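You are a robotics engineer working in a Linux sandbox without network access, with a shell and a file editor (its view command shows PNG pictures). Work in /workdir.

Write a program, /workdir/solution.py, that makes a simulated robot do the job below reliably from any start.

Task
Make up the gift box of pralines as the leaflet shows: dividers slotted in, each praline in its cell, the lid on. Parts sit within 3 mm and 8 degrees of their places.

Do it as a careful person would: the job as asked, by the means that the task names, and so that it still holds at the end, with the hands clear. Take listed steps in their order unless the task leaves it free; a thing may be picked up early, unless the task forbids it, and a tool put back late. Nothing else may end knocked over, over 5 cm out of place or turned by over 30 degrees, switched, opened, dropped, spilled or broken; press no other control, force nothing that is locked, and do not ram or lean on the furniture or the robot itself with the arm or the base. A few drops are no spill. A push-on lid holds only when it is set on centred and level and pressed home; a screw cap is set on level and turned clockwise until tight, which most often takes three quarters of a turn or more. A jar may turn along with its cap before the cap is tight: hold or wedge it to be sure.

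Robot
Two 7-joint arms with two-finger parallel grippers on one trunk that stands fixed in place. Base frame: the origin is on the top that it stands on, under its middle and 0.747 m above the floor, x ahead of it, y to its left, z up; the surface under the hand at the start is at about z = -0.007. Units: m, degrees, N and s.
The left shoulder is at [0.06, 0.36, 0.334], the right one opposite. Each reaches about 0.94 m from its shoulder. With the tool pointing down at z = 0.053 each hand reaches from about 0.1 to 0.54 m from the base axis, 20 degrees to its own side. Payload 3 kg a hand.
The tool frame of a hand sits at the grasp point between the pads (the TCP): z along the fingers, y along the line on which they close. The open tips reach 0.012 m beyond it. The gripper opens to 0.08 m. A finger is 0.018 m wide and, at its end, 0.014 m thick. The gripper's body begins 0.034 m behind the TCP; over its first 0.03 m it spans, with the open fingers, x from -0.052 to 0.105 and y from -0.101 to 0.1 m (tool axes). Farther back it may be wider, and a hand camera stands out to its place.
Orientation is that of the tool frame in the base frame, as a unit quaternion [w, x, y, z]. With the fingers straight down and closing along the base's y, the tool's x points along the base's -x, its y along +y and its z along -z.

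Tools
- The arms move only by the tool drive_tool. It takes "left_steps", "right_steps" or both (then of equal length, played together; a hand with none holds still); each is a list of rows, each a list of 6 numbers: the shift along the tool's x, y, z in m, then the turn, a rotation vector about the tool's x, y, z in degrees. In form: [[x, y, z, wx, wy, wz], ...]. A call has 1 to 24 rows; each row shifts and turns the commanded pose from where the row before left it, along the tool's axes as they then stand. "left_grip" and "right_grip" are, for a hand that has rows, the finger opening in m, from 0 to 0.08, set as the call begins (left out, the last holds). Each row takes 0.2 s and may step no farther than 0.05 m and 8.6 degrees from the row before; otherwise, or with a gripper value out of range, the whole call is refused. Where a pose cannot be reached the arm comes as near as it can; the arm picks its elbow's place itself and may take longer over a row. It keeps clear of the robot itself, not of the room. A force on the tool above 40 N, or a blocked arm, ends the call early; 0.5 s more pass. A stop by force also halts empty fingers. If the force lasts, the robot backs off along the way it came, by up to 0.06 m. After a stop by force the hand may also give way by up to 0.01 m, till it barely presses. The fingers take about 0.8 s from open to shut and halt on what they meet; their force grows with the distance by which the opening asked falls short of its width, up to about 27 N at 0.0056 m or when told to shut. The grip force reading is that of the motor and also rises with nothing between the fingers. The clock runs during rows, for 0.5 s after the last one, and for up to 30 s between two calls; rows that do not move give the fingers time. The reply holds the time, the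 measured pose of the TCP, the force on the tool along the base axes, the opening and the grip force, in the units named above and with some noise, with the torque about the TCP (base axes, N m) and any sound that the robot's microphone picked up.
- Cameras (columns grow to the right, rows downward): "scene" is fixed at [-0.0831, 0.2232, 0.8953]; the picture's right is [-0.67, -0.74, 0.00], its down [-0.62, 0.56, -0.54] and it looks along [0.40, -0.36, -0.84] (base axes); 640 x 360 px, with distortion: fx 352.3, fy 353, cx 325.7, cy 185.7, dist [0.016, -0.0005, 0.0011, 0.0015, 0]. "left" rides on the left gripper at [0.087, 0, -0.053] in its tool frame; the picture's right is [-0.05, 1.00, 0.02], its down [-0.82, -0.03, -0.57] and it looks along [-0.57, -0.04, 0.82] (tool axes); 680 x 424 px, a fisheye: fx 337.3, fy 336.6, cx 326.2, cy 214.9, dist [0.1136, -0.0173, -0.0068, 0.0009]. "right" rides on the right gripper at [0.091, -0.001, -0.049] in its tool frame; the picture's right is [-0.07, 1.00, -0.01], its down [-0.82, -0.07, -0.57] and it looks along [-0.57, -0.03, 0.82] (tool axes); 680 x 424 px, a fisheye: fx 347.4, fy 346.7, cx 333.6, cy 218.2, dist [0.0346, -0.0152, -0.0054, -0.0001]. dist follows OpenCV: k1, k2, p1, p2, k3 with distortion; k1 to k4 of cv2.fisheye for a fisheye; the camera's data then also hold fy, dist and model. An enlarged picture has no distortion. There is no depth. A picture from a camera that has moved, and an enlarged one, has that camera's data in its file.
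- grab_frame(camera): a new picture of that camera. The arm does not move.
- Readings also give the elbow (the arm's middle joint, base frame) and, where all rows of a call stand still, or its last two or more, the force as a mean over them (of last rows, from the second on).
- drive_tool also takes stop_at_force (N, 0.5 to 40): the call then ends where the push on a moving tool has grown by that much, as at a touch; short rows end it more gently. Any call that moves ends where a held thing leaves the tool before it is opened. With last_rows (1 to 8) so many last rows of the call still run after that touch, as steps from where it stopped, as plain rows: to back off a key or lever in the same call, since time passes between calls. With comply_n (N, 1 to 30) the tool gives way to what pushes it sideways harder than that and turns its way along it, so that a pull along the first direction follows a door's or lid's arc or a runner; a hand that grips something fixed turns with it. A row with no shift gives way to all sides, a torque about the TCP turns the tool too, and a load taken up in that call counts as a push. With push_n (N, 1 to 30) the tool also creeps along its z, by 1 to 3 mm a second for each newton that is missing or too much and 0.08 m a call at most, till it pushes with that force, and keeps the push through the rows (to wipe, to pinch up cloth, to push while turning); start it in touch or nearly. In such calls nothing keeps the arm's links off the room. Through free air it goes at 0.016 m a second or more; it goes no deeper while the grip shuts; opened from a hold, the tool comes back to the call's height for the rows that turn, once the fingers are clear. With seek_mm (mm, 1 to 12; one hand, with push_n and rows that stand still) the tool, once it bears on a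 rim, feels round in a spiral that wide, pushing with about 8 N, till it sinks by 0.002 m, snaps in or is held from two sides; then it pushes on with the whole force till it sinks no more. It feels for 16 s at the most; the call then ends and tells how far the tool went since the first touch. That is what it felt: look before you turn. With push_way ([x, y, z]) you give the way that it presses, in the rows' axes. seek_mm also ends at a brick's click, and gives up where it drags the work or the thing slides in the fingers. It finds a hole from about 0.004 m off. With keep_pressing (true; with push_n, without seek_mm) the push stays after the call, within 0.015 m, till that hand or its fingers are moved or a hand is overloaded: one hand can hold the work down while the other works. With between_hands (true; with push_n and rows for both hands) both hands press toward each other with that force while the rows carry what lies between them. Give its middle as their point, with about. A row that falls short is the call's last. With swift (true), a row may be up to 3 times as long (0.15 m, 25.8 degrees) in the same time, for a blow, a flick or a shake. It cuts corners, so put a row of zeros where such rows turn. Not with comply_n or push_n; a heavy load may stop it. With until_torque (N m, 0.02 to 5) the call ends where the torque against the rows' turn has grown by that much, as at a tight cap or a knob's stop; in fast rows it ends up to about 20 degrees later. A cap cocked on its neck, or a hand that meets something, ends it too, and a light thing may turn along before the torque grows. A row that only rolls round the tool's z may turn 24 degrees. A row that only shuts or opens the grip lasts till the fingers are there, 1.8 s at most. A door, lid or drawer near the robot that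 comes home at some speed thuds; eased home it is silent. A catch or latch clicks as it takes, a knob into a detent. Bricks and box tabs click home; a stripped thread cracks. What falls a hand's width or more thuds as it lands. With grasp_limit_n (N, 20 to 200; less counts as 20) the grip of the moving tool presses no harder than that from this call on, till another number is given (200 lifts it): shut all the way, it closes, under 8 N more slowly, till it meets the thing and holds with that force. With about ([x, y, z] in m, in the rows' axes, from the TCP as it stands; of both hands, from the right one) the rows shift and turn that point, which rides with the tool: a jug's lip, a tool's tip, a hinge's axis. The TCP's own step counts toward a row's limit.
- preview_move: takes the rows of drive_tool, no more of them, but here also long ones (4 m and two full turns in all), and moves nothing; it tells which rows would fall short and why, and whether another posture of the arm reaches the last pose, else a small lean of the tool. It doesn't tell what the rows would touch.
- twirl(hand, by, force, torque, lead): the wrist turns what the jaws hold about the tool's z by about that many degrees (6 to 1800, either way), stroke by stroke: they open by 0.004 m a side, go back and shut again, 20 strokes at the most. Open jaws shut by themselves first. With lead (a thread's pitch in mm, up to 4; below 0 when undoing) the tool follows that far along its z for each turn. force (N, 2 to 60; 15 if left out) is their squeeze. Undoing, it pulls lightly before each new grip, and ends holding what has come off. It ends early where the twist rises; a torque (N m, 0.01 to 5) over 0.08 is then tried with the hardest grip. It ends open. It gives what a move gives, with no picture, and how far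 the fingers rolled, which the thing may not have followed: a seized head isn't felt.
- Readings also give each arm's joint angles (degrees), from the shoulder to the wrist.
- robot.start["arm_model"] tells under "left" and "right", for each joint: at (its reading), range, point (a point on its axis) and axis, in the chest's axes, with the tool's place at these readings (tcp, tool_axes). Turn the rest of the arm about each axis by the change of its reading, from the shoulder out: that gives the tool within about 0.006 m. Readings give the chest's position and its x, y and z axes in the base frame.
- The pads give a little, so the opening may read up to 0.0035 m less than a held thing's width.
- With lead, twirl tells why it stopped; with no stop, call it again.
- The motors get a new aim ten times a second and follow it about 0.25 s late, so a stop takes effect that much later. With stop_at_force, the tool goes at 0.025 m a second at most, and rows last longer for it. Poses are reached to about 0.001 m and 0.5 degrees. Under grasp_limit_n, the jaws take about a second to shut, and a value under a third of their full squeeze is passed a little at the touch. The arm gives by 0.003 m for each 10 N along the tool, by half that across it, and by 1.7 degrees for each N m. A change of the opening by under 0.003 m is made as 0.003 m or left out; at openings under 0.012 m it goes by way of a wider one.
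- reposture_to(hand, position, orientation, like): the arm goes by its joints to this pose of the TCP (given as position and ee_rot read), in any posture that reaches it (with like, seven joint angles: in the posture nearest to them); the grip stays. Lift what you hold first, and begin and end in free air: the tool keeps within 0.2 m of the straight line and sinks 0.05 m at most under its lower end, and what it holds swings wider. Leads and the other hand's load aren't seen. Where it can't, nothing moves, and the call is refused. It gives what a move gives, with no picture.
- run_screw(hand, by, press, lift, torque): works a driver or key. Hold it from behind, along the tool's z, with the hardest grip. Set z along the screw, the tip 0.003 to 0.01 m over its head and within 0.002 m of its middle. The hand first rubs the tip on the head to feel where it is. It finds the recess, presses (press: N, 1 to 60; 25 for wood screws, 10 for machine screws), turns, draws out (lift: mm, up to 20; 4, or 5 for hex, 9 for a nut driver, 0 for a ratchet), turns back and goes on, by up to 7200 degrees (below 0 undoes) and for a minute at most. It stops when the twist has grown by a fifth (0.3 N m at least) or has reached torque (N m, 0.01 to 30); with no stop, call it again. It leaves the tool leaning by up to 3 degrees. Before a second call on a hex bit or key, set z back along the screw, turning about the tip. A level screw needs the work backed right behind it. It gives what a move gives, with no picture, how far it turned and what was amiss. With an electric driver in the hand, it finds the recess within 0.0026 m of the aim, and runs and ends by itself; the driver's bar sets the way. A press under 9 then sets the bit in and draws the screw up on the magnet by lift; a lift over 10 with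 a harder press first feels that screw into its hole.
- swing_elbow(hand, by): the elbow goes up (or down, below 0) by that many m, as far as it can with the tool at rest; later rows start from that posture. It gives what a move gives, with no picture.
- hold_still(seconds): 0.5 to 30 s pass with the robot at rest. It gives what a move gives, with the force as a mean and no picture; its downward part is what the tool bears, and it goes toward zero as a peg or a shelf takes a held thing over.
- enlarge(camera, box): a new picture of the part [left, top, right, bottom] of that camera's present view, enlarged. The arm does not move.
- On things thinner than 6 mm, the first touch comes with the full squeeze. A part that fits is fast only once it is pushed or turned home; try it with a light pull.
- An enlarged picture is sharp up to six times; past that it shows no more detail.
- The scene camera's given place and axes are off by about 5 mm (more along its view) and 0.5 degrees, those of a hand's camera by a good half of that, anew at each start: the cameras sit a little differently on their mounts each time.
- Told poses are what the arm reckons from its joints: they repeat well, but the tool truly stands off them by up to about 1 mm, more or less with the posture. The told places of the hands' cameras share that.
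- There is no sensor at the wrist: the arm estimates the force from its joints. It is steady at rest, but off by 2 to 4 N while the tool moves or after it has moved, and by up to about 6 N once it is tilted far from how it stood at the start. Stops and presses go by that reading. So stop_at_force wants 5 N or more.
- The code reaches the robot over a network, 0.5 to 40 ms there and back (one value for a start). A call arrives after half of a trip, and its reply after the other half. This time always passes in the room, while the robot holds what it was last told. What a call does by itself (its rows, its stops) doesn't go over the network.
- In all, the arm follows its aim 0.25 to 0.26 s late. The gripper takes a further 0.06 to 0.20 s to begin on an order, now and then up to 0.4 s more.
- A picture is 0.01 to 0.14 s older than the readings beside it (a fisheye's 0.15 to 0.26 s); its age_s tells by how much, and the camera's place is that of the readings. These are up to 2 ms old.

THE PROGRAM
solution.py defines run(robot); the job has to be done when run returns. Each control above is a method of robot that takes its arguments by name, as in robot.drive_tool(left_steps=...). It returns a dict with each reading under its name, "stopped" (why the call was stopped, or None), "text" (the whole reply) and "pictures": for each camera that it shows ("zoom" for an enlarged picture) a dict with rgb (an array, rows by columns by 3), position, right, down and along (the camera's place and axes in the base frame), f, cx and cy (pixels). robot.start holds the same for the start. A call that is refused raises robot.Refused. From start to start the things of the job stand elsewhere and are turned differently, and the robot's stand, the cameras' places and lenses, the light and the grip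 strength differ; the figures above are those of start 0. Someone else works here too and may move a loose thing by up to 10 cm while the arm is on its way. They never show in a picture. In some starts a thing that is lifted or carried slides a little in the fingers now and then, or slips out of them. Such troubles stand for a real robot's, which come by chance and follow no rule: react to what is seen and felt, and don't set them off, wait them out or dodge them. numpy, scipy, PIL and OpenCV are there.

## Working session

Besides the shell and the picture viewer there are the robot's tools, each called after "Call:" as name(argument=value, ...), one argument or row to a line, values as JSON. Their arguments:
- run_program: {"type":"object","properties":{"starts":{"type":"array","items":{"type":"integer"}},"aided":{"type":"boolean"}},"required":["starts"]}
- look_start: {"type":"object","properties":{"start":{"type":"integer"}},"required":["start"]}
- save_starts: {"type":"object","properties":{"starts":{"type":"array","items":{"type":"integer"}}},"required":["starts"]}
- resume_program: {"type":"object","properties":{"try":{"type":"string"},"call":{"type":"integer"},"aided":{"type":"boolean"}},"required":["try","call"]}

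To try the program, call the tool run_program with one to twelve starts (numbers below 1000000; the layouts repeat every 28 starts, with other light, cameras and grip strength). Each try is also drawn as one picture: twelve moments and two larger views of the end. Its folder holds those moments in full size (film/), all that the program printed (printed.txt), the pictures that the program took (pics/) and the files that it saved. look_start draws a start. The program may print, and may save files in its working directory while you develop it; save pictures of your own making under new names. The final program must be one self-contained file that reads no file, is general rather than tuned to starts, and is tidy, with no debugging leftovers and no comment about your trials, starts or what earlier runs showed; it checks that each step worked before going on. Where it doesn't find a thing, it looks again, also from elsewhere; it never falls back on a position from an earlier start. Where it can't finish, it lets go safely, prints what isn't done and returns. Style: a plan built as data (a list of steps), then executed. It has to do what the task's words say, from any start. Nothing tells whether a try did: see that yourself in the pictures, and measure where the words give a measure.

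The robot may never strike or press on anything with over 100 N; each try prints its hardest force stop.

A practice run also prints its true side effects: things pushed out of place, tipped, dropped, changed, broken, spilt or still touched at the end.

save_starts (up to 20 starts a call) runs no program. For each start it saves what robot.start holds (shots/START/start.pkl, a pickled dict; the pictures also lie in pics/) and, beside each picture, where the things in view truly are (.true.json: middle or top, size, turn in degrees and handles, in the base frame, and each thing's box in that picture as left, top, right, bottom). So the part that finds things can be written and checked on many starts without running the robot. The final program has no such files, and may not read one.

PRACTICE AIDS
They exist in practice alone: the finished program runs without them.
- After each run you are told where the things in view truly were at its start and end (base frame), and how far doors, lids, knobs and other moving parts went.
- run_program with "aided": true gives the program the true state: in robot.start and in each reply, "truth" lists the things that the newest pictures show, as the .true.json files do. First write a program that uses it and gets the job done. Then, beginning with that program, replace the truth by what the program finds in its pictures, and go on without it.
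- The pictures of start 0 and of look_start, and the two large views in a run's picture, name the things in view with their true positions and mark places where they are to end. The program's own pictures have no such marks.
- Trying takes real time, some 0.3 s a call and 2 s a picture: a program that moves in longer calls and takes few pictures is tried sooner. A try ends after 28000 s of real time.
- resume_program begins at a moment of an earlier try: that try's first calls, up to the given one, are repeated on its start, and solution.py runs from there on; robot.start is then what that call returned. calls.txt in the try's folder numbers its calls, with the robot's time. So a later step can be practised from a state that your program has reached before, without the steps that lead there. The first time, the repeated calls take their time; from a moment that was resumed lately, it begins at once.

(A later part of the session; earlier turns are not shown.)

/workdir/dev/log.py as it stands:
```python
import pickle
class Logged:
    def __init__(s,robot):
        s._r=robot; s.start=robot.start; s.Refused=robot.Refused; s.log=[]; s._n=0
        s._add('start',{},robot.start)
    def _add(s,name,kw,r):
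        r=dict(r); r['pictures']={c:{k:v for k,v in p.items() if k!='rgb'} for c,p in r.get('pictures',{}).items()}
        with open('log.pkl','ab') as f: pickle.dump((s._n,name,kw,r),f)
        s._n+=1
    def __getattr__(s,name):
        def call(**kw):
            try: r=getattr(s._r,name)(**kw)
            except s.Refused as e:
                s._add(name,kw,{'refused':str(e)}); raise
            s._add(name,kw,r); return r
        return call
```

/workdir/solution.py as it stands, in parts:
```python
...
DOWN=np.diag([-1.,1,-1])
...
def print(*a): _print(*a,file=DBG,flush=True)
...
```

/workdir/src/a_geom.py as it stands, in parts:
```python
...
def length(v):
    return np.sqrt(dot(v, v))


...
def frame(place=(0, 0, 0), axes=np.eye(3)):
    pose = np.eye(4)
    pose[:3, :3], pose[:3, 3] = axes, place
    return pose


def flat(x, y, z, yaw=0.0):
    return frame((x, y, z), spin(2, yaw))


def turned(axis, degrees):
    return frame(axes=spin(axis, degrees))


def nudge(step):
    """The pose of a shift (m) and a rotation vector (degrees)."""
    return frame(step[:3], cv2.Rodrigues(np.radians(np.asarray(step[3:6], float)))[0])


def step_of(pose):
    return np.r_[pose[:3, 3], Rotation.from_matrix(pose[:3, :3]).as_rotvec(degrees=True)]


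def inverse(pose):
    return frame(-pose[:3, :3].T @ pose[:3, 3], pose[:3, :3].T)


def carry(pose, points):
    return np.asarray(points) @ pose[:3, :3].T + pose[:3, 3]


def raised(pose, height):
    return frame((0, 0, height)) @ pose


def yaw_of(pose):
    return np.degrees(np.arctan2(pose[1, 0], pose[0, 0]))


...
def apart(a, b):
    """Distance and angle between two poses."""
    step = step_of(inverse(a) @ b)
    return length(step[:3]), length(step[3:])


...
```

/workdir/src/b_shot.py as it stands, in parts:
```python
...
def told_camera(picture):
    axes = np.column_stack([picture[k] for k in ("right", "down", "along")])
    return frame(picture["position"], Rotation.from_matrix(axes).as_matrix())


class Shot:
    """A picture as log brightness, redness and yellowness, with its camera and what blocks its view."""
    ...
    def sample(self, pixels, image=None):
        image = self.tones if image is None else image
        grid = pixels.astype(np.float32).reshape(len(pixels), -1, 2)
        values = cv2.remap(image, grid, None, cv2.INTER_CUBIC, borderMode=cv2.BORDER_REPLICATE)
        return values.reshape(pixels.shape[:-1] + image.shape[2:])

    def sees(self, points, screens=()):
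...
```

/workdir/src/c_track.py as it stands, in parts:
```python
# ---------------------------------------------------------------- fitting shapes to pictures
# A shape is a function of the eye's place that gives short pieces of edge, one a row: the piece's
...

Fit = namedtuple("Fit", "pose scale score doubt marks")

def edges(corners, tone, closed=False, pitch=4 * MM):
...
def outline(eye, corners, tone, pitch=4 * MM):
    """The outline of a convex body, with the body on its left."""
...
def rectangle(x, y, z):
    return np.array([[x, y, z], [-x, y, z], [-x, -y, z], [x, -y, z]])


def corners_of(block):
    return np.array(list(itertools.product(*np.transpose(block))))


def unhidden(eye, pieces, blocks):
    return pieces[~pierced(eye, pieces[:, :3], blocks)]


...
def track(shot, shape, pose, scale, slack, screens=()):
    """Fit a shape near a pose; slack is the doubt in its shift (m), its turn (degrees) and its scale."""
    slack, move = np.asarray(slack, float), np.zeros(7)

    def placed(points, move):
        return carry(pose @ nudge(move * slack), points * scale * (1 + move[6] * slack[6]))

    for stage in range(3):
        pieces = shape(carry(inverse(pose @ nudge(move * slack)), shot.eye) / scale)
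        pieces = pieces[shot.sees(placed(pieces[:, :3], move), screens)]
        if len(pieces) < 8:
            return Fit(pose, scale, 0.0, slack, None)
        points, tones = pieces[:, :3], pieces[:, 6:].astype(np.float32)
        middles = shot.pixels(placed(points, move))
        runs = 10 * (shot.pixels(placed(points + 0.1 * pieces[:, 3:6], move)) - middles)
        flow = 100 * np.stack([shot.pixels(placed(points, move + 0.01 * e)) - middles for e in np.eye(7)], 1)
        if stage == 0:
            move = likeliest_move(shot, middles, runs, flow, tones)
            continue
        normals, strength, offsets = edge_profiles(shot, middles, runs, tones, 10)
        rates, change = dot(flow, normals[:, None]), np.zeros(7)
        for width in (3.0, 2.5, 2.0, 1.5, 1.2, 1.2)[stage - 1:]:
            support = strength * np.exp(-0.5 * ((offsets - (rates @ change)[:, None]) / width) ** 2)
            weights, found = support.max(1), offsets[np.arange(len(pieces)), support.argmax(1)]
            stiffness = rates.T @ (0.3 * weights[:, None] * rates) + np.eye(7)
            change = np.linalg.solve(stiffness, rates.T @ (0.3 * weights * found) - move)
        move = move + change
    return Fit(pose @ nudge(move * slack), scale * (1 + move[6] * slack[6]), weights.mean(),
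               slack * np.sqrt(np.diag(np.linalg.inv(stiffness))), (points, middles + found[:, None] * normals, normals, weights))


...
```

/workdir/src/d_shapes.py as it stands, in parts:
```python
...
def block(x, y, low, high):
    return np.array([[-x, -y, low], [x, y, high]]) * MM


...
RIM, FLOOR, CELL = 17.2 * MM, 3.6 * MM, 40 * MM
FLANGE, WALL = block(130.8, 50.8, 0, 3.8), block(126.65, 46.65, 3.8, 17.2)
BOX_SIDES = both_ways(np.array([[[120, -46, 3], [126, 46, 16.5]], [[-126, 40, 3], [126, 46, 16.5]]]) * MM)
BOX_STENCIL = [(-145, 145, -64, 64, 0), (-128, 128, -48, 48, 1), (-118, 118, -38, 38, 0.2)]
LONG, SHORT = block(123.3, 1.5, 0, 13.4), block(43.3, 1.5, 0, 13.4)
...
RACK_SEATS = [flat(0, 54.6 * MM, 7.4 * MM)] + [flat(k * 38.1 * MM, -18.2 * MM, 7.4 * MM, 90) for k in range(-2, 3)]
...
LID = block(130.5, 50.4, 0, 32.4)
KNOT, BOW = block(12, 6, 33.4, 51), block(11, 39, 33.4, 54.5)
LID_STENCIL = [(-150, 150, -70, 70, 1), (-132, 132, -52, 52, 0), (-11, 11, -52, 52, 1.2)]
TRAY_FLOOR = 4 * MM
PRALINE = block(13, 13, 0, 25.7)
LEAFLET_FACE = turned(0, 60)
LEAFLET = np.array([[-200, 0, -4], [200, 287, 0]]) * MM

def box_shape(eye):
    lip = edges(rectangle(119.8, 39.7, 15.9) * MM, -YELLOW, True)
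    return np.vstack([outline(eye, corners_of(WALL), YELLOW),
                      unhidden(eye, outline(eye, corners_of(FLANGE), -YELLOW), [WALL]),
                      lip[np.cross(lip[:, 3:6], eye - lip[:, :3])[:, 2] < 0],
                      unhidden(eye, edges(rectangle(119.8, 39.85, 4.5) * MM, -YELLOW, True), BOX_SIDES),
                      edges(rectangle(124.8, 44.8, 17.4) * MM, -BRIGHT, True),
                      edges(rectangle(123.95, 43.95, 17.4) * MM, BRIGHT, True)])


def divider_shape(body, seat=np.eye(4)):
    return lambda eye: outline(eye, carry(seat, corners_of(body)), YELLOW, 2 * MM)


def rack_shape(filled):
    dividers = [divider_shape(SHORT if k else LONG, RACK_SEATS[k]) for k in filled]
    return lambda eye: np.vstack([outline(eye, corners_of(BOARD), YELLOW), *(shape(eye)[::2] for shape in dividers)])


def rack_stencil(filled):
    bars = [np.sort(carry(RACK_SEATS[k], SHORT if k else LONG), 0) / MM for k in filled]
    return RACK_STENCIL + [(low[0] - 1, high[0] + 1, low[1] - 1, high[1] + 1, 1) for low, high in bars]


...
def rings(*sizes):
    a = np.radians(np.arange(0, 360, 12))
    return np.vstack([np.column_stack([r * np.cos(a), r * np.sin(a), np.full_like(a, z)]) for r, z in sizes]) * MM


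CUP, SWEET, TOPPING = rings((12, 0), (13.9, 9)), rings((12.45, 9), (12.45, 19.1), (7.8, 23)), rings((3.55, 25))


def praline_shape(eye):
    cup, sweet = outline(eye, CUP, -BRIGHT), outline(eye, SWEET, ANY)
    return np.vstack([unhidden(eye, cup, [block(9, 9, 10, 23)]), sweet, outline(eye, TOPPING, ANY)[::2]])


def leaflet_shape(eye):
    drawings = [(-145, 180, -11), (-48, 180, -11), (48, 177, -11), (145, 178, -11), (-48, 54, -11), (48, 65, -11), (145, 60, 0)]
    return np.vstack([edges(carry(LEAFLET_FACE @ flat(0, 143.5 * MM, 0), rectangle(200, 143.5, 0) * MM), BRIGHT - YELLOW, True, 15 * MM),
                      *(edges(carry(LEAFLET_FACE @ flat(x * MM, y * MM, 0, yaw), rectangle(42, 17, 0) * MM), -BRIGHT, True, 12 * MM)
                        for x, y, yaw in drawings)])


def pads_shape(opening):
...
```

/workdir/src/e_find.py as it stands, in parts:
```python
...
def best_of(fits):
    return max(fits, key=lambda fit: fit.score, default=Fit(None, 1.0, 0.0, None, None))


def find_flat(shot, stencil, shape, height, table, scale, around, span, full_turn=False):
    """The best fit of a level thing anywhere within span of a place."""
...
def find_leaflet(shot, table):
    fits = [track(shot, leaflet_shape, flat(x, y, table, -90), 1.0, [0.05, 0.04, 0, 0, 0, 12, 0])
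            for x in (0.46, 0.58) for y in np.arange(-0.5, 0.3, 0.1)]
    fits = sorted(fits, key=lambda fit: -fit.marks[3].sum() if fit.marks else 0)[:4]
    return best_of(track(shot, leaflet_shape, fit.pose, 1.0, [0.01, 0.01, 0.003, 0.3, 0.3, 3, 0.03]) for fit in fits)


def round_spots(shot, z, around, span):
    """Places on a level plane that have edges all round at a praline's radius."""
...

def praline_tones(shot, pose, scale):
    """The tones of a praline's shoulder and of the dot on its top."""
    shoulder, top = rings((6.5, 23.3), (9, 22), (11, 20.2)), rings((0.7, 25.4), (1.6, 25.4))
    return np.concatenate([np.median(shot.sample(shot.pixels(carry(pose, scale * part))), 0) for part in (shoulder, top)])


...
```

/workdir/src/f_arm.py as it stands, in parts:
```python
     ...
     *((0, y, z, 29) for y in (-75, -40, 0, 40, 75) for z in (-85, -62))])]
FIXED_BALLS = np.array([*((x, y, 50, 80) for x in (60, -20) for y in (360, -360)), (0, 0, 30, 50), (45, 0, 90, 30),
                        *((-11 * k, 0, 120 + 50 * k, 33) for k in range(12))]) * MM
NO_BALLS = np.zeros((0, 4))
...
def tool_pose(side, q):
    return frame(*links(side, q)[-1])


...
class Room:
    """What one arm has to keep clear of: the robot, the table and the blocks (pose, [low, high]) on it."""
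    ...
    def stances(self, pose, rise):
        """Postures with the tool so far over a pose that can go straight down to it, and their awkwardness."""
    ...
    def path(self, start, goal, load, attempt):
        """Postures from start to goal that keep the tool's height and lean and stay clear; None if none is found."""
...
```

```bash
cd /workdir; python - <<'E'
s=open('src/f_arm.py').read()
s=s.replace("*((x, y, 50, 80) for x in (60, -20) for y in (360, -360)), (0, 0, 30, 50), (45, 0, 90, 30),","*((x, y, z, r) for x, z, r in ((55, 40, 76), (60, 100, 63), (-20, 50, 85)) for y in (360, -360)),\n                        (0, 0, 30, 50), (45, 0, 90, 30),")
open('src/f_arm.py','w').write(s)
s=open('src/c_track.py').read()
s=s.replace('"pose scale score doubt marks"','"pose scale score share doubt marks"').replace("Fit(pose, scale, 0.0, slack, None)","Fit(pose, scale, 0.0, 0.0, slack, None)")
s=s.replace("        pieces = pieces[shot.sees(placed(pieces[:, :3], move), screens)]\n","        seen = shot.sees(placed(pieces[:, :3], move), screens)\n        pieces = pieces[seen]\n").replace("weights.mean(),\n","weights.mean(), seen.mean(),\n")
open('src/c_track.py','w').write(s)
s=open('src/d_shapes.py').read()
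a=s.index('def box_shape'); b=s.index('def divider_shape')
s=s[:a]+'''def box_outline(eye):
    lip = edges(rectangle(119.8, 39.7, 15.9) * MM, -YELLOW, True)
    return np.vstack([outline(eye, corners_of(WALL), YELLOW),
                      unhidden(eye, outline(eye, corners_of(FLANGE), -YELLOW), [WALL]),
                      lip[np.cross(lip[:, 3:6], eye - lip[:, :3])[:, 2] < 0],
                      unhidden(eye, edges(rectangle(119.8, 39.85, 4.5) * MM, -YELLOW, True), BOX_SIDES)])


def box_shape(eye):
    """From nearby the box also shows a dark seam between its wall and its liner."""
    return np.vstack([box_outline(eye), edges(rectangle(124.8, 44.8, 17.4) * MM, -BRIGHT, True),
                      edges(rectangle(123.95, 43.95, 17.4) * MM, BRIGHT, True)])


'''+s[b:]
a=s.index('def praline_shape'); b=s.index('def leaflet_shape')
s=s[:a]+'''def praline_shape(topping=ANY):
    def shape(eye):
        pieces = [unhidden(eye, outline(eye, CUP, -BRIGHT), [block(9, 9, 10, 23)]), outline(eye, SWEET, ANY)]
        return np.vstack(pieces + ([] if topping is None else [outline(eye, TOPPING, topping)[::2]]))
    return shape


'''+s[b:]
s=s.replace("CUP, SWEET, TOPPING =",'''# A flavour's tones against the white of the fingers, then those of its topping against the rest.
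FLAVOURS = {"white": (0.04, 0.01, 0.07, -0.98, 0.11, 0.16), "dark": (-1.3, 0.15, 0.14, 1.13, -0.02, 0.31),
            "pistachio": (-0.32, -0.12, 0.46, -0.43, -0.08, 0.09), "cherry": (-1.22, 1.17, 0.49, 0, 0, 0),
            "orange": (-0.43, 0.44, 0.67, -0.77, 0.09, -0.03), "milk": (-0.8, 0.38, 0.36, 0.9, -0.36, -0.3)}
CUP, SWEET, TOPPING =''')
open('src/d_shapes.py','w').write(s)
s=open('src/e_find.py').read()
s=s.replace("return max(fits, key=lambda fit: fit.score, default=Fit(None, 1.0, 0.0, None, None))","return max(fits, key=lambda fit: fit.score * np.sqrt(fit.share), default=Fit(None, 1.0, 0.0, 0.0, None, None))")
s=s.replace("[0.01, 0.01, 0.003, 0.3, 0.3, 3, 0.03]","[0.015, 0.015, 0.003, 0.3, 0.3, 4, 0.07]").replace("table, -90), 1.0, [0.05, 0.04, 0, 0, 0, 12, 0]","table, -90), 1.05, [0.05, 0.04, 0, 0, 0, 12, 0.04]").replace("fit.pose, 1.0, [0.015","fit.pose, fit.scale, [0.015").replace("-fit.marks[3].sum() if fit.marks else 0","-fit.score * fit.share")
a=s.index('def praline_tones')
s=s[:a]+'''def flavour_of(shot, fit):
    """The flavour whose colours are nearest to a praline's, and how far off they are."""
    fingers = np.array([[8.85 * MM, side * (shot.opening / 2 + y * MM), z * MM]
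                        for side in (1, -1) for y, z in ((12, -4), (12, 0), (12, 4), (14, -9), (18, -14))])
    white, shoulder, top = (np.median(shot.sample(shot.pixels(points)), 0) for points in (
        carry(shot.tool, fingers), carry(fit.pose, fit.scale * rings((6.5, 23.3), (9, 22), (11, 20.2))),
        carry(fit.pose, fit.scale * rings((0.7, 25.4), (1.6, 25.4)))))
    misses = {}
    for flavour, tones in FLAVOURS.items():
        spread = [0.22, 0.06, 0.1, 0.15, 0.08, 0.1] + np.abs(tones) * [0, 0.2, 0.25, 0.1, 0.1, 0.2]
        spread[3:] += 0 if tones[3] else 0.5
        misses[flavour] = length((np.r_[shoulder - white, top - shoulder] - tones) / spread)
    return min(misses.items(), key=lambda item: item[1])


def find_pralines(shot, floor, scale, around, span):
    """Standing pralines as (flavour, pose), the surest first."""
    found = []
    for x, y, _ in round_spots(shot, floor + 12 * MM, around, span):
        fit = best_of(track(shot, praline_shape(topping), flat(x, y, floor), scale, [0.003, 0.003, 0.001, 0, 0, 0, 0.01])
                      for topping in (ANY, None))
        flavour, miss = flavour_of(shot, fit)
        if fit.score - 0.07 * miss > 0.45 and fit.share > 0.7:
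            found.append((fit.score - 0.07 * miss, flavour, fit.pose))
    return [entry[1:] for entry in sorted(found, key=lambda entry: -entry[0])]


'''
open('src/e_find.py','w').write(s)
E
cat > src/g_hand.py <<'E'
# ---------------------------------------------------------------- driving a hand

class Setback(Exception):
    """Something did not go as planned; the step is taken up again."""


class Hand:
    def __init__(self, robot, side):
        self.robot, self.side = robot, side
        self.note(robot.start)
        self.told_mount = self.mount = inverse(self.pose) @ told_camera(self.picture())

    def note(self, reply):
        w, x, y, z = reply[f"{self.side}_ee_rot"]
        self.pose = frame(reply[f"{self.side}_position"], Rotation.from_quat([x, y, z, w]).as_matrix())
        self.posture = np.array(reply[f"{self.side}_joint angles"], float)
        self.opening, self.stopped = reply[f"{self.side}_opening"], reply["stopped"]

    def drive(self, rows, grip=None, **options):
        if grip is not None:
            options[f"{self.side}_grip"] = float(grip)
        self.note(self.robot.drive_tool(**{f"{self.side}_steps": np.asarray(rows, float).tolist()}, **options))

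    def grip(self, opening, **options):
        self.drive(np.zeros((1, 6)), opening, **options)

    def move(self, goal, pace=0.02, **options):
        """Go straight to a pose, at most pace metres a row."""
        step = step_of(inverse(self.pose) @ goal)
        count = int(np.clip(np.ceil(max(length(step[:3]) / pace, length(step[3:]) / 6)), 1, 23))
        poses = [nudge(step * min(k, count) / count) for k in range(count + 2)]
        self.drive([step_of(inverse(a) @ b) for a, b in zip(poses, poses[1:])], **options)

    def align(self, goal, within=0.3 * MM, **options):
        """Go to a pose and make up for what the arm falls short."""
        for _ in range(5):
            self.move(goal, **options)
            miss = self.pose[:3, 3] - goal[:3, 3]
            if self.stopped or max(length(miss * [1, 1, 0.5]), 0.002 * apart(self.pose, goal)[1]) < within:
                break
        if np.any(np.greater(apart(self.pose, goal), (within + 0.003, 2))):
            raise Setback(f"the {self.side} hand did not get to its place")

    def travel(self, goal, room, load=NO_BALLS):
        """Go by the joints to a posture."""
        for attempt in range(8):
            way = room.path(self.posture, goal, load, attempt)
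            try:
                for q in [] if way is None else corners_on(way):
                    pose = tool_pose(self.side, q)
                    x, y, z, w = Rotation.from_matrix(pose[:3, :3]).as_quat().tolist()
                    self.note(self.robot.reposture_to(hand=self.side, position=pose[:3, 3].tolist(),
                                                      orientation=[w, x, y, z], like=q.tolist()))
                    if self.stopped:
                        raise Setback(f"the {self.side} arm was stopped on its way: {self.stopped}")
            except self.robot.Refused:
                continue
            if way is not None:
                return
        raise Setback(f"no way was found for the {self.side} arm")

    def picture(self, window=None):
        if window is None:
            return self.robot.grab_frame(camera=self.side)["pictures"][self.side]
        return self.robot.enlarge(camera=self.side, box=window)["pictures"]["zoom"]

    def look(self, window=None):
        picture = self.picture(window)
        return Shot(picture, told_camera(picture) @ inverse(self.told_mount), self.mount, self.opening)

    def look_closer(self, shot, points, margin=12):
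        """An enlarged picture of the part of the present view that shows the points."""
        pixels = shot.pixels(points)
        middle, half = (pixels.max(0) + pixels.min(0)) / 2, np.ptp(pixels, axis=0) / 2 + margin
        size = np.array(shot.tones.shape[1::-1])
        low = np.clip(middle - half, 0, size - 40)
        return self.look([int(v) for v in (*low, *np.clip(middle + half, low + 40, size))])

    def calibrate(self):
        """Find where the camera truly sits from where it sees the finger pads."""
        pads = pads_shape(self.opening)
        shot = self.look_closer(self.look(), carry(self.pose, pads(None)[:, :3]), 45)
        shot.screens = []
        fit = best_of(track(shot, pads, shot.tool, 1.0, [slack, slack, slack, 0.3, 0.3, 0.3, 0]) for slack in (0.003, 0.004, 0.006))
        if fit.score > 0.7:
            self.mount = inverse(fit.pose) @ shot.camera
        return fit.score > 0.7


E
python - <<'E'
s=open('/workdir/src/f_arm.py').read()
s+='''def corners_on(way):
    """The few postures of a path between which it is nearly straight."""
    first = 0
    for last in range(2, len(way)):
        stretch = way[first:last + 1]
        if np.ptp(stretch, axis=0).max() > 40 or np.abs(stretch - np.linspace(way[first], way[last], len(stretch))).max() > 1:
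            first = last - 1
            yield way[first]
    yield way[-1]


'''
open('/workdir/src/f_arm.py','w').write(s)
E
cat > src/h_job.py <<'E'
# ---------------------------------------------------------------- the plan

# holds: (place along the part, height of the finger tips) in mm; turns, seat_turns: the turns of the
# hand at which the part is taken and set down; gape, width: the opening before the grip and in it.
Kind = namedtuple("Kind", "body shape holds turns seat_turns gape width squeeze")
KINDS = {
    "long divider": Kind(LONG, divider_shape(LONG), [(0, 4), (20, 4), (-20, 4)], (0, 180), (0, 180), 0.02, 0.003, 200),
    "short divider": Kind(SHORT, divider_shape(SHORT), [(20, 4), (-20, 4), (25, 5), (-25, 5)], (0, 180), (0, 180), 0.02, 0.003, 200),
    "lid": Kind(LID, lid_shape, [(0, 36)], (90, 270), (0, 180), 0.045, 0.023, 200),
    **{flavour: Kind(PRALINE, praline_shape(np.sign(tones[3]) * BRIGHT if tones[3] else None), [(0, 13.8)],
                     range(0, 360, 20), (45, 135, 225, 315), 0.038, 0.023, 20) for flavour, tones in FLAVOURS.items()}}
LEANS = (0, 12, -10, 22, -18, 32, 42)

# The leaflet's view from above, and the order in which it has the pralines put in.
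FROM_ABOVE = (("orange", "milk", "pistachio", "cherry", "white", "dark"),
              ("dark", "white", "cherry", "pistachio", "milk", "orange"))
FILLING_ORDER = ("white", "dark", "pistachio", "cherry", "orange", "milk")

Step = namedtuple("Step", "kind seat")


def make_plan():
    """The steps in the leaflet's order; a seat is a pose in the box's frame."""
    return [Step("long divider", flat(0, 0, FLOOR)),
            *(Step("short divider", flat(k * CELL, 0, FLOOR, 90)) for k in range(-2, 3)),
            *(Step(flavour, flat((row.index(flavour) - 2.5) * CELL, (0.5 - k) * CELL, FLOOR))
              for flavour in FILLING_ORDER for k, row in enumerate(FROM_ABOVE)),
            Step("lid", flat(0, 0, FLANGE[1, 2]))]


# ---------------------------------------------------------------- carrying it out

HIGH = 0.38
LOOKOUTS = (("left", 0.40, 0.36, 32), ("left", 0.42, 0.12, 15), ("right", 0.38, -0.36, 32), ("right", 0.36, -0.2, 3))
REST = np.array([-35.0, -25, 0, 140, 0, 65, -35])


class Part:
    def __init__(self, name, pose):
        self.name, self.kind, self.pose = name, KINDS[name], pose


class Job:
    def __init__(self, robot):
        self.hands = {side: Hand(robot, side) for side in ("left", "right")}
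        self.hand = self.hands["left"]
        self.table, self.scale = 0.0, 1.0
        self.box = self.rack = self.leaflet = self.held = self.in_hand = None
        self.loose, self.done = [], []

    def sized(self, pose):
        return frame(pose[:3, 3] * self.scale, pose[:3, :3])

    def level(self, pose):
        return flat(*pose[:3, 3], yaw_of(pose))

    def room(self, hand):
        blocks = [(part.pose, body * self.scale) for part in self.loose
                  for body in ([LID, BOW] if part.name == "lid" else [part.kind.body])]
        if self.box is not None:
            blocks.append((self.box, block(131, 51, 0, 30) * self.scale))
        if self.leaflet is not None:
            blocks.append((self.leaflet.pose @ LEAFLET_FACE, LEAFLET * self.leaflet.scale * [1.02, 1.02, 4]))
        other = next(other for other in self.hands.values() if other is not hand)
        return Room(hand.side, other.posture, self.table, blocks)

    def load(self):
        """Balls that cover the fingers and what they hold, in the tool's frame."""
        balls = [(0, side * (self.hand.opening / 2 + y), z, r) for side in (1, -1) for y, z, r in ((0.007, 0.002, 0.011), (0.022, -0.02, 0.016))]
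        if self.held is not None:
            body = self.held.kind.body * self.scale
            radius = body[1, 2] / 2
            spans = [np.linspace(-half, half, 1 + int(half / 0.018)) for half in np.maximum(body[1, :2] - radius, 0)]
            balls += [(*carry(self.in_hand, (x, y, radius)), radius) for x, y in itertools.product(*spans)]
        return np.array(balls)

    def take_up(self, hand):
        """Work with this hand from now on; the other one goes out of the way."""
        if hand is not self.hand:
            self.hand.travel(REST, self.room(self.hand), self.load())
            self.hand = hand

    def go_over(self, poses, rise):
        """Bring the tool so far over the handiest of the poses."""
        room, best = self.room(self.hand), (np.inf, None, None)
        for k, pose in enumerate(poses):
            q, cost = room.stances(pose, rise)
            cost = cost + length(q - self.hand.posture) / 100
            if cost.min(initial=np.inf) < best[0]:
                best = cost.min(), q[cost.argmin()], k
        if best[1] is None:
            raise Setback(f"the {self.hand.side} hand does not reach the place")
        self.hand.travel(best[1], room, self.load())
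        return best[2]

    def view(self, place, distance):
        """A picture of a place from nearly straight above it."""
        poses = []
        for yaw, lean in itertools.product(range(-90, 91, 30), (32, 20)):
            camera = turned(2, yaw) @ DOWN @ turned(1, lean) @ self.hand.mount
            poses.append(frame(place - distance * camera[:3, 2] + 0.15 * distance * camera[:3, 1], camera[:3, :3]) @ inverse(self.hand.mount))
        self.go_over(poses, 0)
        self.hand.grip(None)
        return self.hand.look()

    def survey(self):
        for hand in self.hands.values():
            hand.move(raised(hand.pose, max(HIGH - hand.pose[2, 3], 0)), grip=0.08)
        shots = []
        for side, x, y, lean in LOOKOUTS:
            self.take_up(self.hands[side])
            self.go_over([flat(x, y, HIGH) @ DOWN @ turned(1, lean)], 0)
            self.hand.grip(None)
            if self.hand.mount is self.hand.told_mount:
                self.hand.calibrate()
            shots.append(self.hand.look())
        self.leaflet = best_of(find_leaflet(shot, self.table - 0.005) for shot in shots[1::2])
        box = best_of(find_flat(shot, BOX_STENCIL, box_outline, 0.012, self.table, 1.0, (0.3, 0), 0.3) for shot in shots)
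        self.take_up(self.hands["left" if box.pose[1, 3] < 0 else "right"])
        heights = []
        for distance in (0.45, 0.22):
            shot = self.view(box.pose[:3, 3], distance)
            shot = self.hand.look_closer(shot, carry(box.pose, corners_of(FLANGE) * box.scale))
            box = track(shot, box_shape, self.level(box.pose), box.scale, [0.004, 0.004, 0.01, 0.4, 0.4, 1, 0])
            heights.append((shot.eye[2], (shot.eye[2] - box.pose[2, 3]) / box.scale))
        self.scale, self.table = np.polyfit(*np.transpose(heights)[::-1], 1)
        self.box = flat(*box.pose[:2, 3], self.table, yaw_of(box.pose))
        seats = range(len(RACK_SEATS))
        rack = best_of(find_flat(shot, rack_stencil(seats), rack_shape(seats), 0.014, self.table, self.scale, (0.3, 0.3), 0.33, True) for shot in shots[:2])
        lid = best_of(find_flat(shot, LID_STENCIL, lid_shape, 0.03, self.table, self.scale, (0.5, 0.3), 0.3) for shot in shots[:2])
        self.rack = flat(*rack.pose[:2, 3], self.table, yaw_of(rack.pose))
        self.loose = [Part("short divider" if k else "long divider", self.rack @ self.sized(RACK_SEATS[k])) for k in seats]
        self.racked = dict(zip(seats, self.loose))
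        self.loose.append(Part("lid", flat(*lid.pose[:2, 3], self.table, yaw_of(lid.pose))))
        shots[2].screens.append((self.leaflet.pose @ LEAFLET_FACE, [LEAFLET * self.leaflet.scale]))
        found = find_pralines(shots[2], self.table + TRAY_FLOOR, self.scale, (0.3, -0.3), 0.38)
        for flavour in FLAVOURS:
            self.loose += [Part(*entry) for entry in found if entry[0] == flavour][:2]

    def hold(self, along, tips, lean):
        """The tool's pose in the frame of a part that it holds across its length."""
        tool = DOWN @ turned(1, lean) @ frame((0, 0, -6 * MM))
        lowest = carry(tool, np.array([[5, 0, 12.4], [9, 0, 9.5], [-5, 0, 12.4], [-9, 0, 9.5]]) * MM)[:, 2].min()
        return frame((along * MM * self.scale, 0, tips * MM * self.scale - lowest)) @ tool

    def finger_room(self, part, tool):
        """How far the open fingers stay from the pralines round a part."""
        middles = [other.pose[:3, 3] + [0, 0, 0.02] for other in self.loose if other is not part and other.name in FLAVOURS]
        local = np.abs(carry(inverse(tool), np.reshape(middles, (-1, 3))))
        beyond = np.abs(local[:, :2] - [0, part.kind.gape / 2 + 0.007]) - [0.009, 0.007]
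        return length(np.maximum(beyond, 0)).min(initial=1) - 0.013 * self.scale

    def choose(self, step):
        """The handiest way to do a step: the part, the hand, its pose in the part's frame and its posture."""
        kind, seat = KINDS[step.kind], self.box @ self.sized(step.seat)
        options = sorted(((abs(lean) / 12 + 0.4 * k + 0.5 * (hand is not self.hand), hand, self.hold(*hold, lean))
                          for hand in self.hands.values() for lean in LEANS for k, hold in enumerate(kind.holds)), key=lambda option: option[0])
        least, best = np.inf, None
        for penalty, hand, hold in options:
            if penalty + 1.5 > least:
                break
            room = self.room(hand)
            ends, end_cost = map(np.concatenate, zip(*(room.stances(seat @ turned(2, kind.turns[0] + turn) @ hold, RISE) for turn in kind.seat_turns)))
            if penalty + end_cost.min(initial=np.inf) + 1.5 >= least:
                continue
            for part, turn in itertools.product([part for part in self.loose if part.name == step.kind], kind.turns):
                grasp = turned(2, turn) @ hold
                crowding = max(0.007 - self.finger_room(part, part.pose @ grasp), 0) / 0.002
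                q, cost = room.stances(part.pose @ grasp, RISE)
                cost += penalty + crowding ** 2 + length(q - hand.posture) / 250 + (end_cost + length(q[:, None] - ends) / 120).min(1)
                if cost.min(initial=np.inf) < least:
                    least, best = cost.min(), (part, hand, grasp, q[cost.argmin()])
        if best is None:
            raise Setback(f"no hand reaches both the {step.kind} and its place")
        return best

    def see_part(self, shot, part):
        """Bring a loose part's pose up to date; False if it is not where it was."""
        if part in self.racked.values():
            fit = track(shot, rack_shape(list(self.racked)), self.rack, self.scale, [0.003, 0.003, 0.001, 0.3, 0.3, 1, 0])
            if fit.score < 0.45:
                return False
            self.rack = self.level(fit.pose)
            for k, divider in self.racked.items():
                divider.pose = self.level(fit.pose @ self.sized(RACK_SEATS[k]))
            return True
        fit = track(shot, part.kind.shape, part.pose, self.scale, [0.003, 0.003, 0.0007, 0.3, 0.3, 0 if part.name in FLAVOURS else 1, 0])
        if fit.score < 0.5:
            return False
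        part.pose = self.level(fit.pose)
        return True

    def see_held(self, shot):
        kind = self.held.kind
        fit = track(shot, kind.shape, shot.tool @ self.in_hand, self.scale, [0.001, 0.001, 0.0005, 0.5, 0.5, 0 if self.held.name in FLAVOURS else 0.5, 0])
        if fit.score > 0.4:
            self.in_hand = inverse(shot.tool) @ fit.pose

    def see_box(self, shot):
        screens = [(self.box @ self.sized(step.seat), [KINDS[step.kind].body * self.scale]) for step in self.done]
        if self.held is not None:
            screens.append((shot.tool @ self.in_hand, [self.held.kind.body * self.scale]))
        fit = track(shot, box_shape, self.box, self.scale, [0.002, 0.002, 0.001, 0.3, 0.3, 1, 0], screens)
        if fit.score < 0.45:
            raise Setback("the box is not where it was")
        self.box = self.level(fit.pose)
        return fit.pose

    def pick(self, step):
        part, hand, grasp, posture = self.choose(step)
        self.take_up(hand)
        hand.grip(part.kind.gape)
        hand.travel(posture, self.room(hand), self.load())
        for rise in (RISE, 0.02):
            hand.move(raised(part.pose @ grasp, rise))
            if not self.see_part(hand.look(), part):
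                raise Setback(f"the {part.name} is not where it was")
        hand.align(part.pose @ grasp, 0.7 * MM, pace=0.005, stop_at_force=10)
        before = hand.pose
        hand.grip(0, grasp_limit_n=part.kind.squeeze)
        if abs(hand.opening - part.kind.width) > 0.001 + 0.2 * part.kind.width:
            raise Setback(f"the fingers missed the {part.name}")
        self.loose.remove(part)
        self.racked = {k: divider for k, divider in self.racked.items() if divider is not part}
        if part.name in FLAVOURS:
            part.pose = flat(*part.pose[:3, 3], yaw_of(before))
        self.held, self.in_hand = part, inverse(before) @ part.pose
        hand.move(raised(hand.pose, RISE), 0.01)
        if hand.stopped:
            raise Setback(hand.stopped)
        self.see_held(hand.look())

    def place(self, step):
        hand, kind = self.hand, self.held.kind
        seats = [self.sized(step.seat) @ turned(2, turn) for turn in kind.seat_turns]
        seat = seats[self.go_over([self.box @ seat @ inverse(self.in_hand) for seat in seats], RISE)]
        box = self.box
        clear = (RIM - FLOOR) * self.scale + 0.003
        for rise in (RISE, clear + 0.003):
            hand.move(raised(box @ seat @ inverse(self.in_hand), rise), 0.01)
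            if hand.stopped:
                raise Setback(hand.stopped)
            shot = hand.look()
            self.see_held(shot)
            box = self.see_box(shot)
        goal = box @ seat @ inverse(self.in_hand)
        hand.align(raised(goal, clear), 0.7 * MM if step.kind in FLAVOURS else 0.3 * MM)
        hand.move(raised(goal, -0.001), 0.003, stop_at_force=7)
        hand.grip(hand.opening + 0.01)
        self.held = None
        hand.move(raised(hand.pose, RISE), 0.01)
        self.done.append(step)
        self.see_box(hand.look())


RISE = 0.045


def run(robot):
    job = Job(robot)
    job.survey()
    for step in make_plan():
        job.pick(step)
        job.place(step)
E
cat > dev/hook.py <<'E'


# ======== dev hooks
import pickle, time, traceback
_DBG=open('dbg.txt','w')
def dbg(*a): print(*a,file=_DBG,flush=True)
def _ps(f): return 'p %s yaw %.2f tilt %s s %.4f score %.2f share %.2f doubt %s'%((f.pose[:3,3]*1000).round(1),yaw_of(f.pose),np.degrees(f.pose[:2,2]).round(2),f.scale,f.score,f.share,(f.doubt*[1e3,1e3,1e3,1,1,1,100]).round(2)[:6])
np.set_printoptions(suppress=True,linewidth=200,precision=4)
_track,_run,_L=track,run,[None]
def track(shot,shape,pose,scale,slack,screens=()):
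    import sys
    f=_track(shot,shape,pose,scale,slack,screens); fr=sys._getframe(1)
    while fr.f_code.co_name in ('<genexpr>','<listcomp>','best_of'): fr=fr.f_back
    who=fr.f_code.co_name
    if not who.startswith('find_'):
        dbg('   #%d'%(_L[0]._n-1),who,_ps(f))
        with open('fits.pkl','ab') as o: pickle.dump((_L[0]._n-1,who,pose,scale,slack,tuple(f),shot.camera,shot.tool,shot.opening),o)
    return f
def _wrap(cls,name):
    old=getattr(cls,name)
    def new(self,*a,**k):
        dbg('#%d %s %s'%(_L[0]._n,name,' '.join(getattr(x,'name',None) or x.kind for x in a if isinstance(x,(Step,Part)))),'cpu %.0f'%time.process_time())
        try: r=old(self,*a,**k)
        except Setback as e:
            dbg('!! #%d %s: %s'%(_L[0]._n-1,name,e)); raise
        if name=='survey': dbg('scale %.4f table %.4f'%(self.scale,self.table),'leaflet',_ps(self.leaflet),[p.name[:2] for p in self.loose])
        if name=='choose': dbg('   ',r[1].side,r[0].pose[:3,3],'lean %.0f'%np.degrees(np.arcsin(r[2][2,0])),r[3].round())
        return r
    setattr(cls,name,new)
for _n in ('survey','pick','place','choose','relocate','verify','recover','stand_up','search_for','regrip','seat_lid'):
    if hasattr(Job,_n): _wrap(Job,_n)
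def run(robot):
    _L[0]=robot=Logged(robot)
    try: _run(robot)
    except Setback as e:
        print('SETBACK',e)
        for c in ('left','right','scene'): robot.grab_frame(camera=c)
        robot.hold_still(seconds=2)
        for c in ('left','right','scene'): robot.grab_frame(camera=c)
    dbg('END cpu %.0f'%time.process_time())
E
cat > mk.sh <<'E'
cd /workdir; cat src/*.py > solution.py; if [ "$1" != final ]; then cat dev/log.py dev/hook.py >> solution.py; fi; python -m pyflakes solution.py 2>/dev/null; python -c "import ast;ast.parse(open('solution.py').read())"
E
sh mk.sh
```

```text
(no output)
```

Call:
run_program(
  starts=[27],
  aided=true,
)

```text
start 27: the program ran to its end; ended at 155 s after 157 calls; force stops 0; side effects: none; picture: runs/011_start27/film.png
truly, at the start (base frame, m): long praline box middle [0.298, 0.109, 0.003], turned 172.0 degrees; long gold divider middle [0.452, 0.363, 0.009], turned -90.0 degrees; short gold divider middle [0.379, 0.441, 0.009], turned -90.0 degrees; short gold divider middle [0.379, 0.402, 0.009], turned -90.0 degrees; short gold divider middle [0.379, 0.363, 0.009], turned -90.0 degrees; short gold divider middle [0.379, 0.324, 0.009], turned -90.0 degrees; short gold divider middle [0.379, 0.285, 0.009], turned -90.0 degrees; dark praline middle [0.242, -0.269, 0.012], turned -172.0 degrees; white praline middle [0.361, -0.167, 0.012], turned -74.0 degrees; cherry praline middle [0.238, -0.183, 0.012], turned 15.0 degrees; pistachio praline middle [0.355, -0.347, 0.012], turned 176.0 degrees; milk praline middle [0.242, -0.223, 0.012], turned -3.0 degrees; orange praline middle [0.323, -0.24, 0.012], turned -156.0 degrees; dark praline middle [0.305, -0.17, 0.012], turned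 -146.0 degrees; white praline middle [0.338, -0.297, 0.012], turned 90.0 degrees; cherry praline middle [0.229, -0.342, 0.012], turned 23.0 degrees
truly, at the end (base frame, m): long praline box middle [0.297, 0.109, 0.003], turned 172.0 degrees; long gold divider middle [0.297, 0.109, 0.005], turned 172.0 degrees; short gold divider middle [0.379, 0.441, 0.009], turned -90.0 degrees; short gold divider middle [0.379, 0.402, 0.009], turned -90.0 degrees; short gold divider middle [0.298, 0.109, 0.005], turned -8.0 degrees; short gold divider middle [0.257, 0.115, 0.005], turned -8.0 degrees; short gold divider middle [0.216, 0.12, 0.005], turned -8.0 degrees; white praline middle [0.361, -0.167, 0.012], turned -74.0 degrees; dark praline middle [0.305, -0.17, 0.012], turned -146.0 degrees; blue box lid middle [0.588, 0.262, 0.022], turned -90.0 degrees; divider rack middle [0.398, 0.363, 0.001], turned -90.0 degrees
SETBACK the right hand did not get to its place
```

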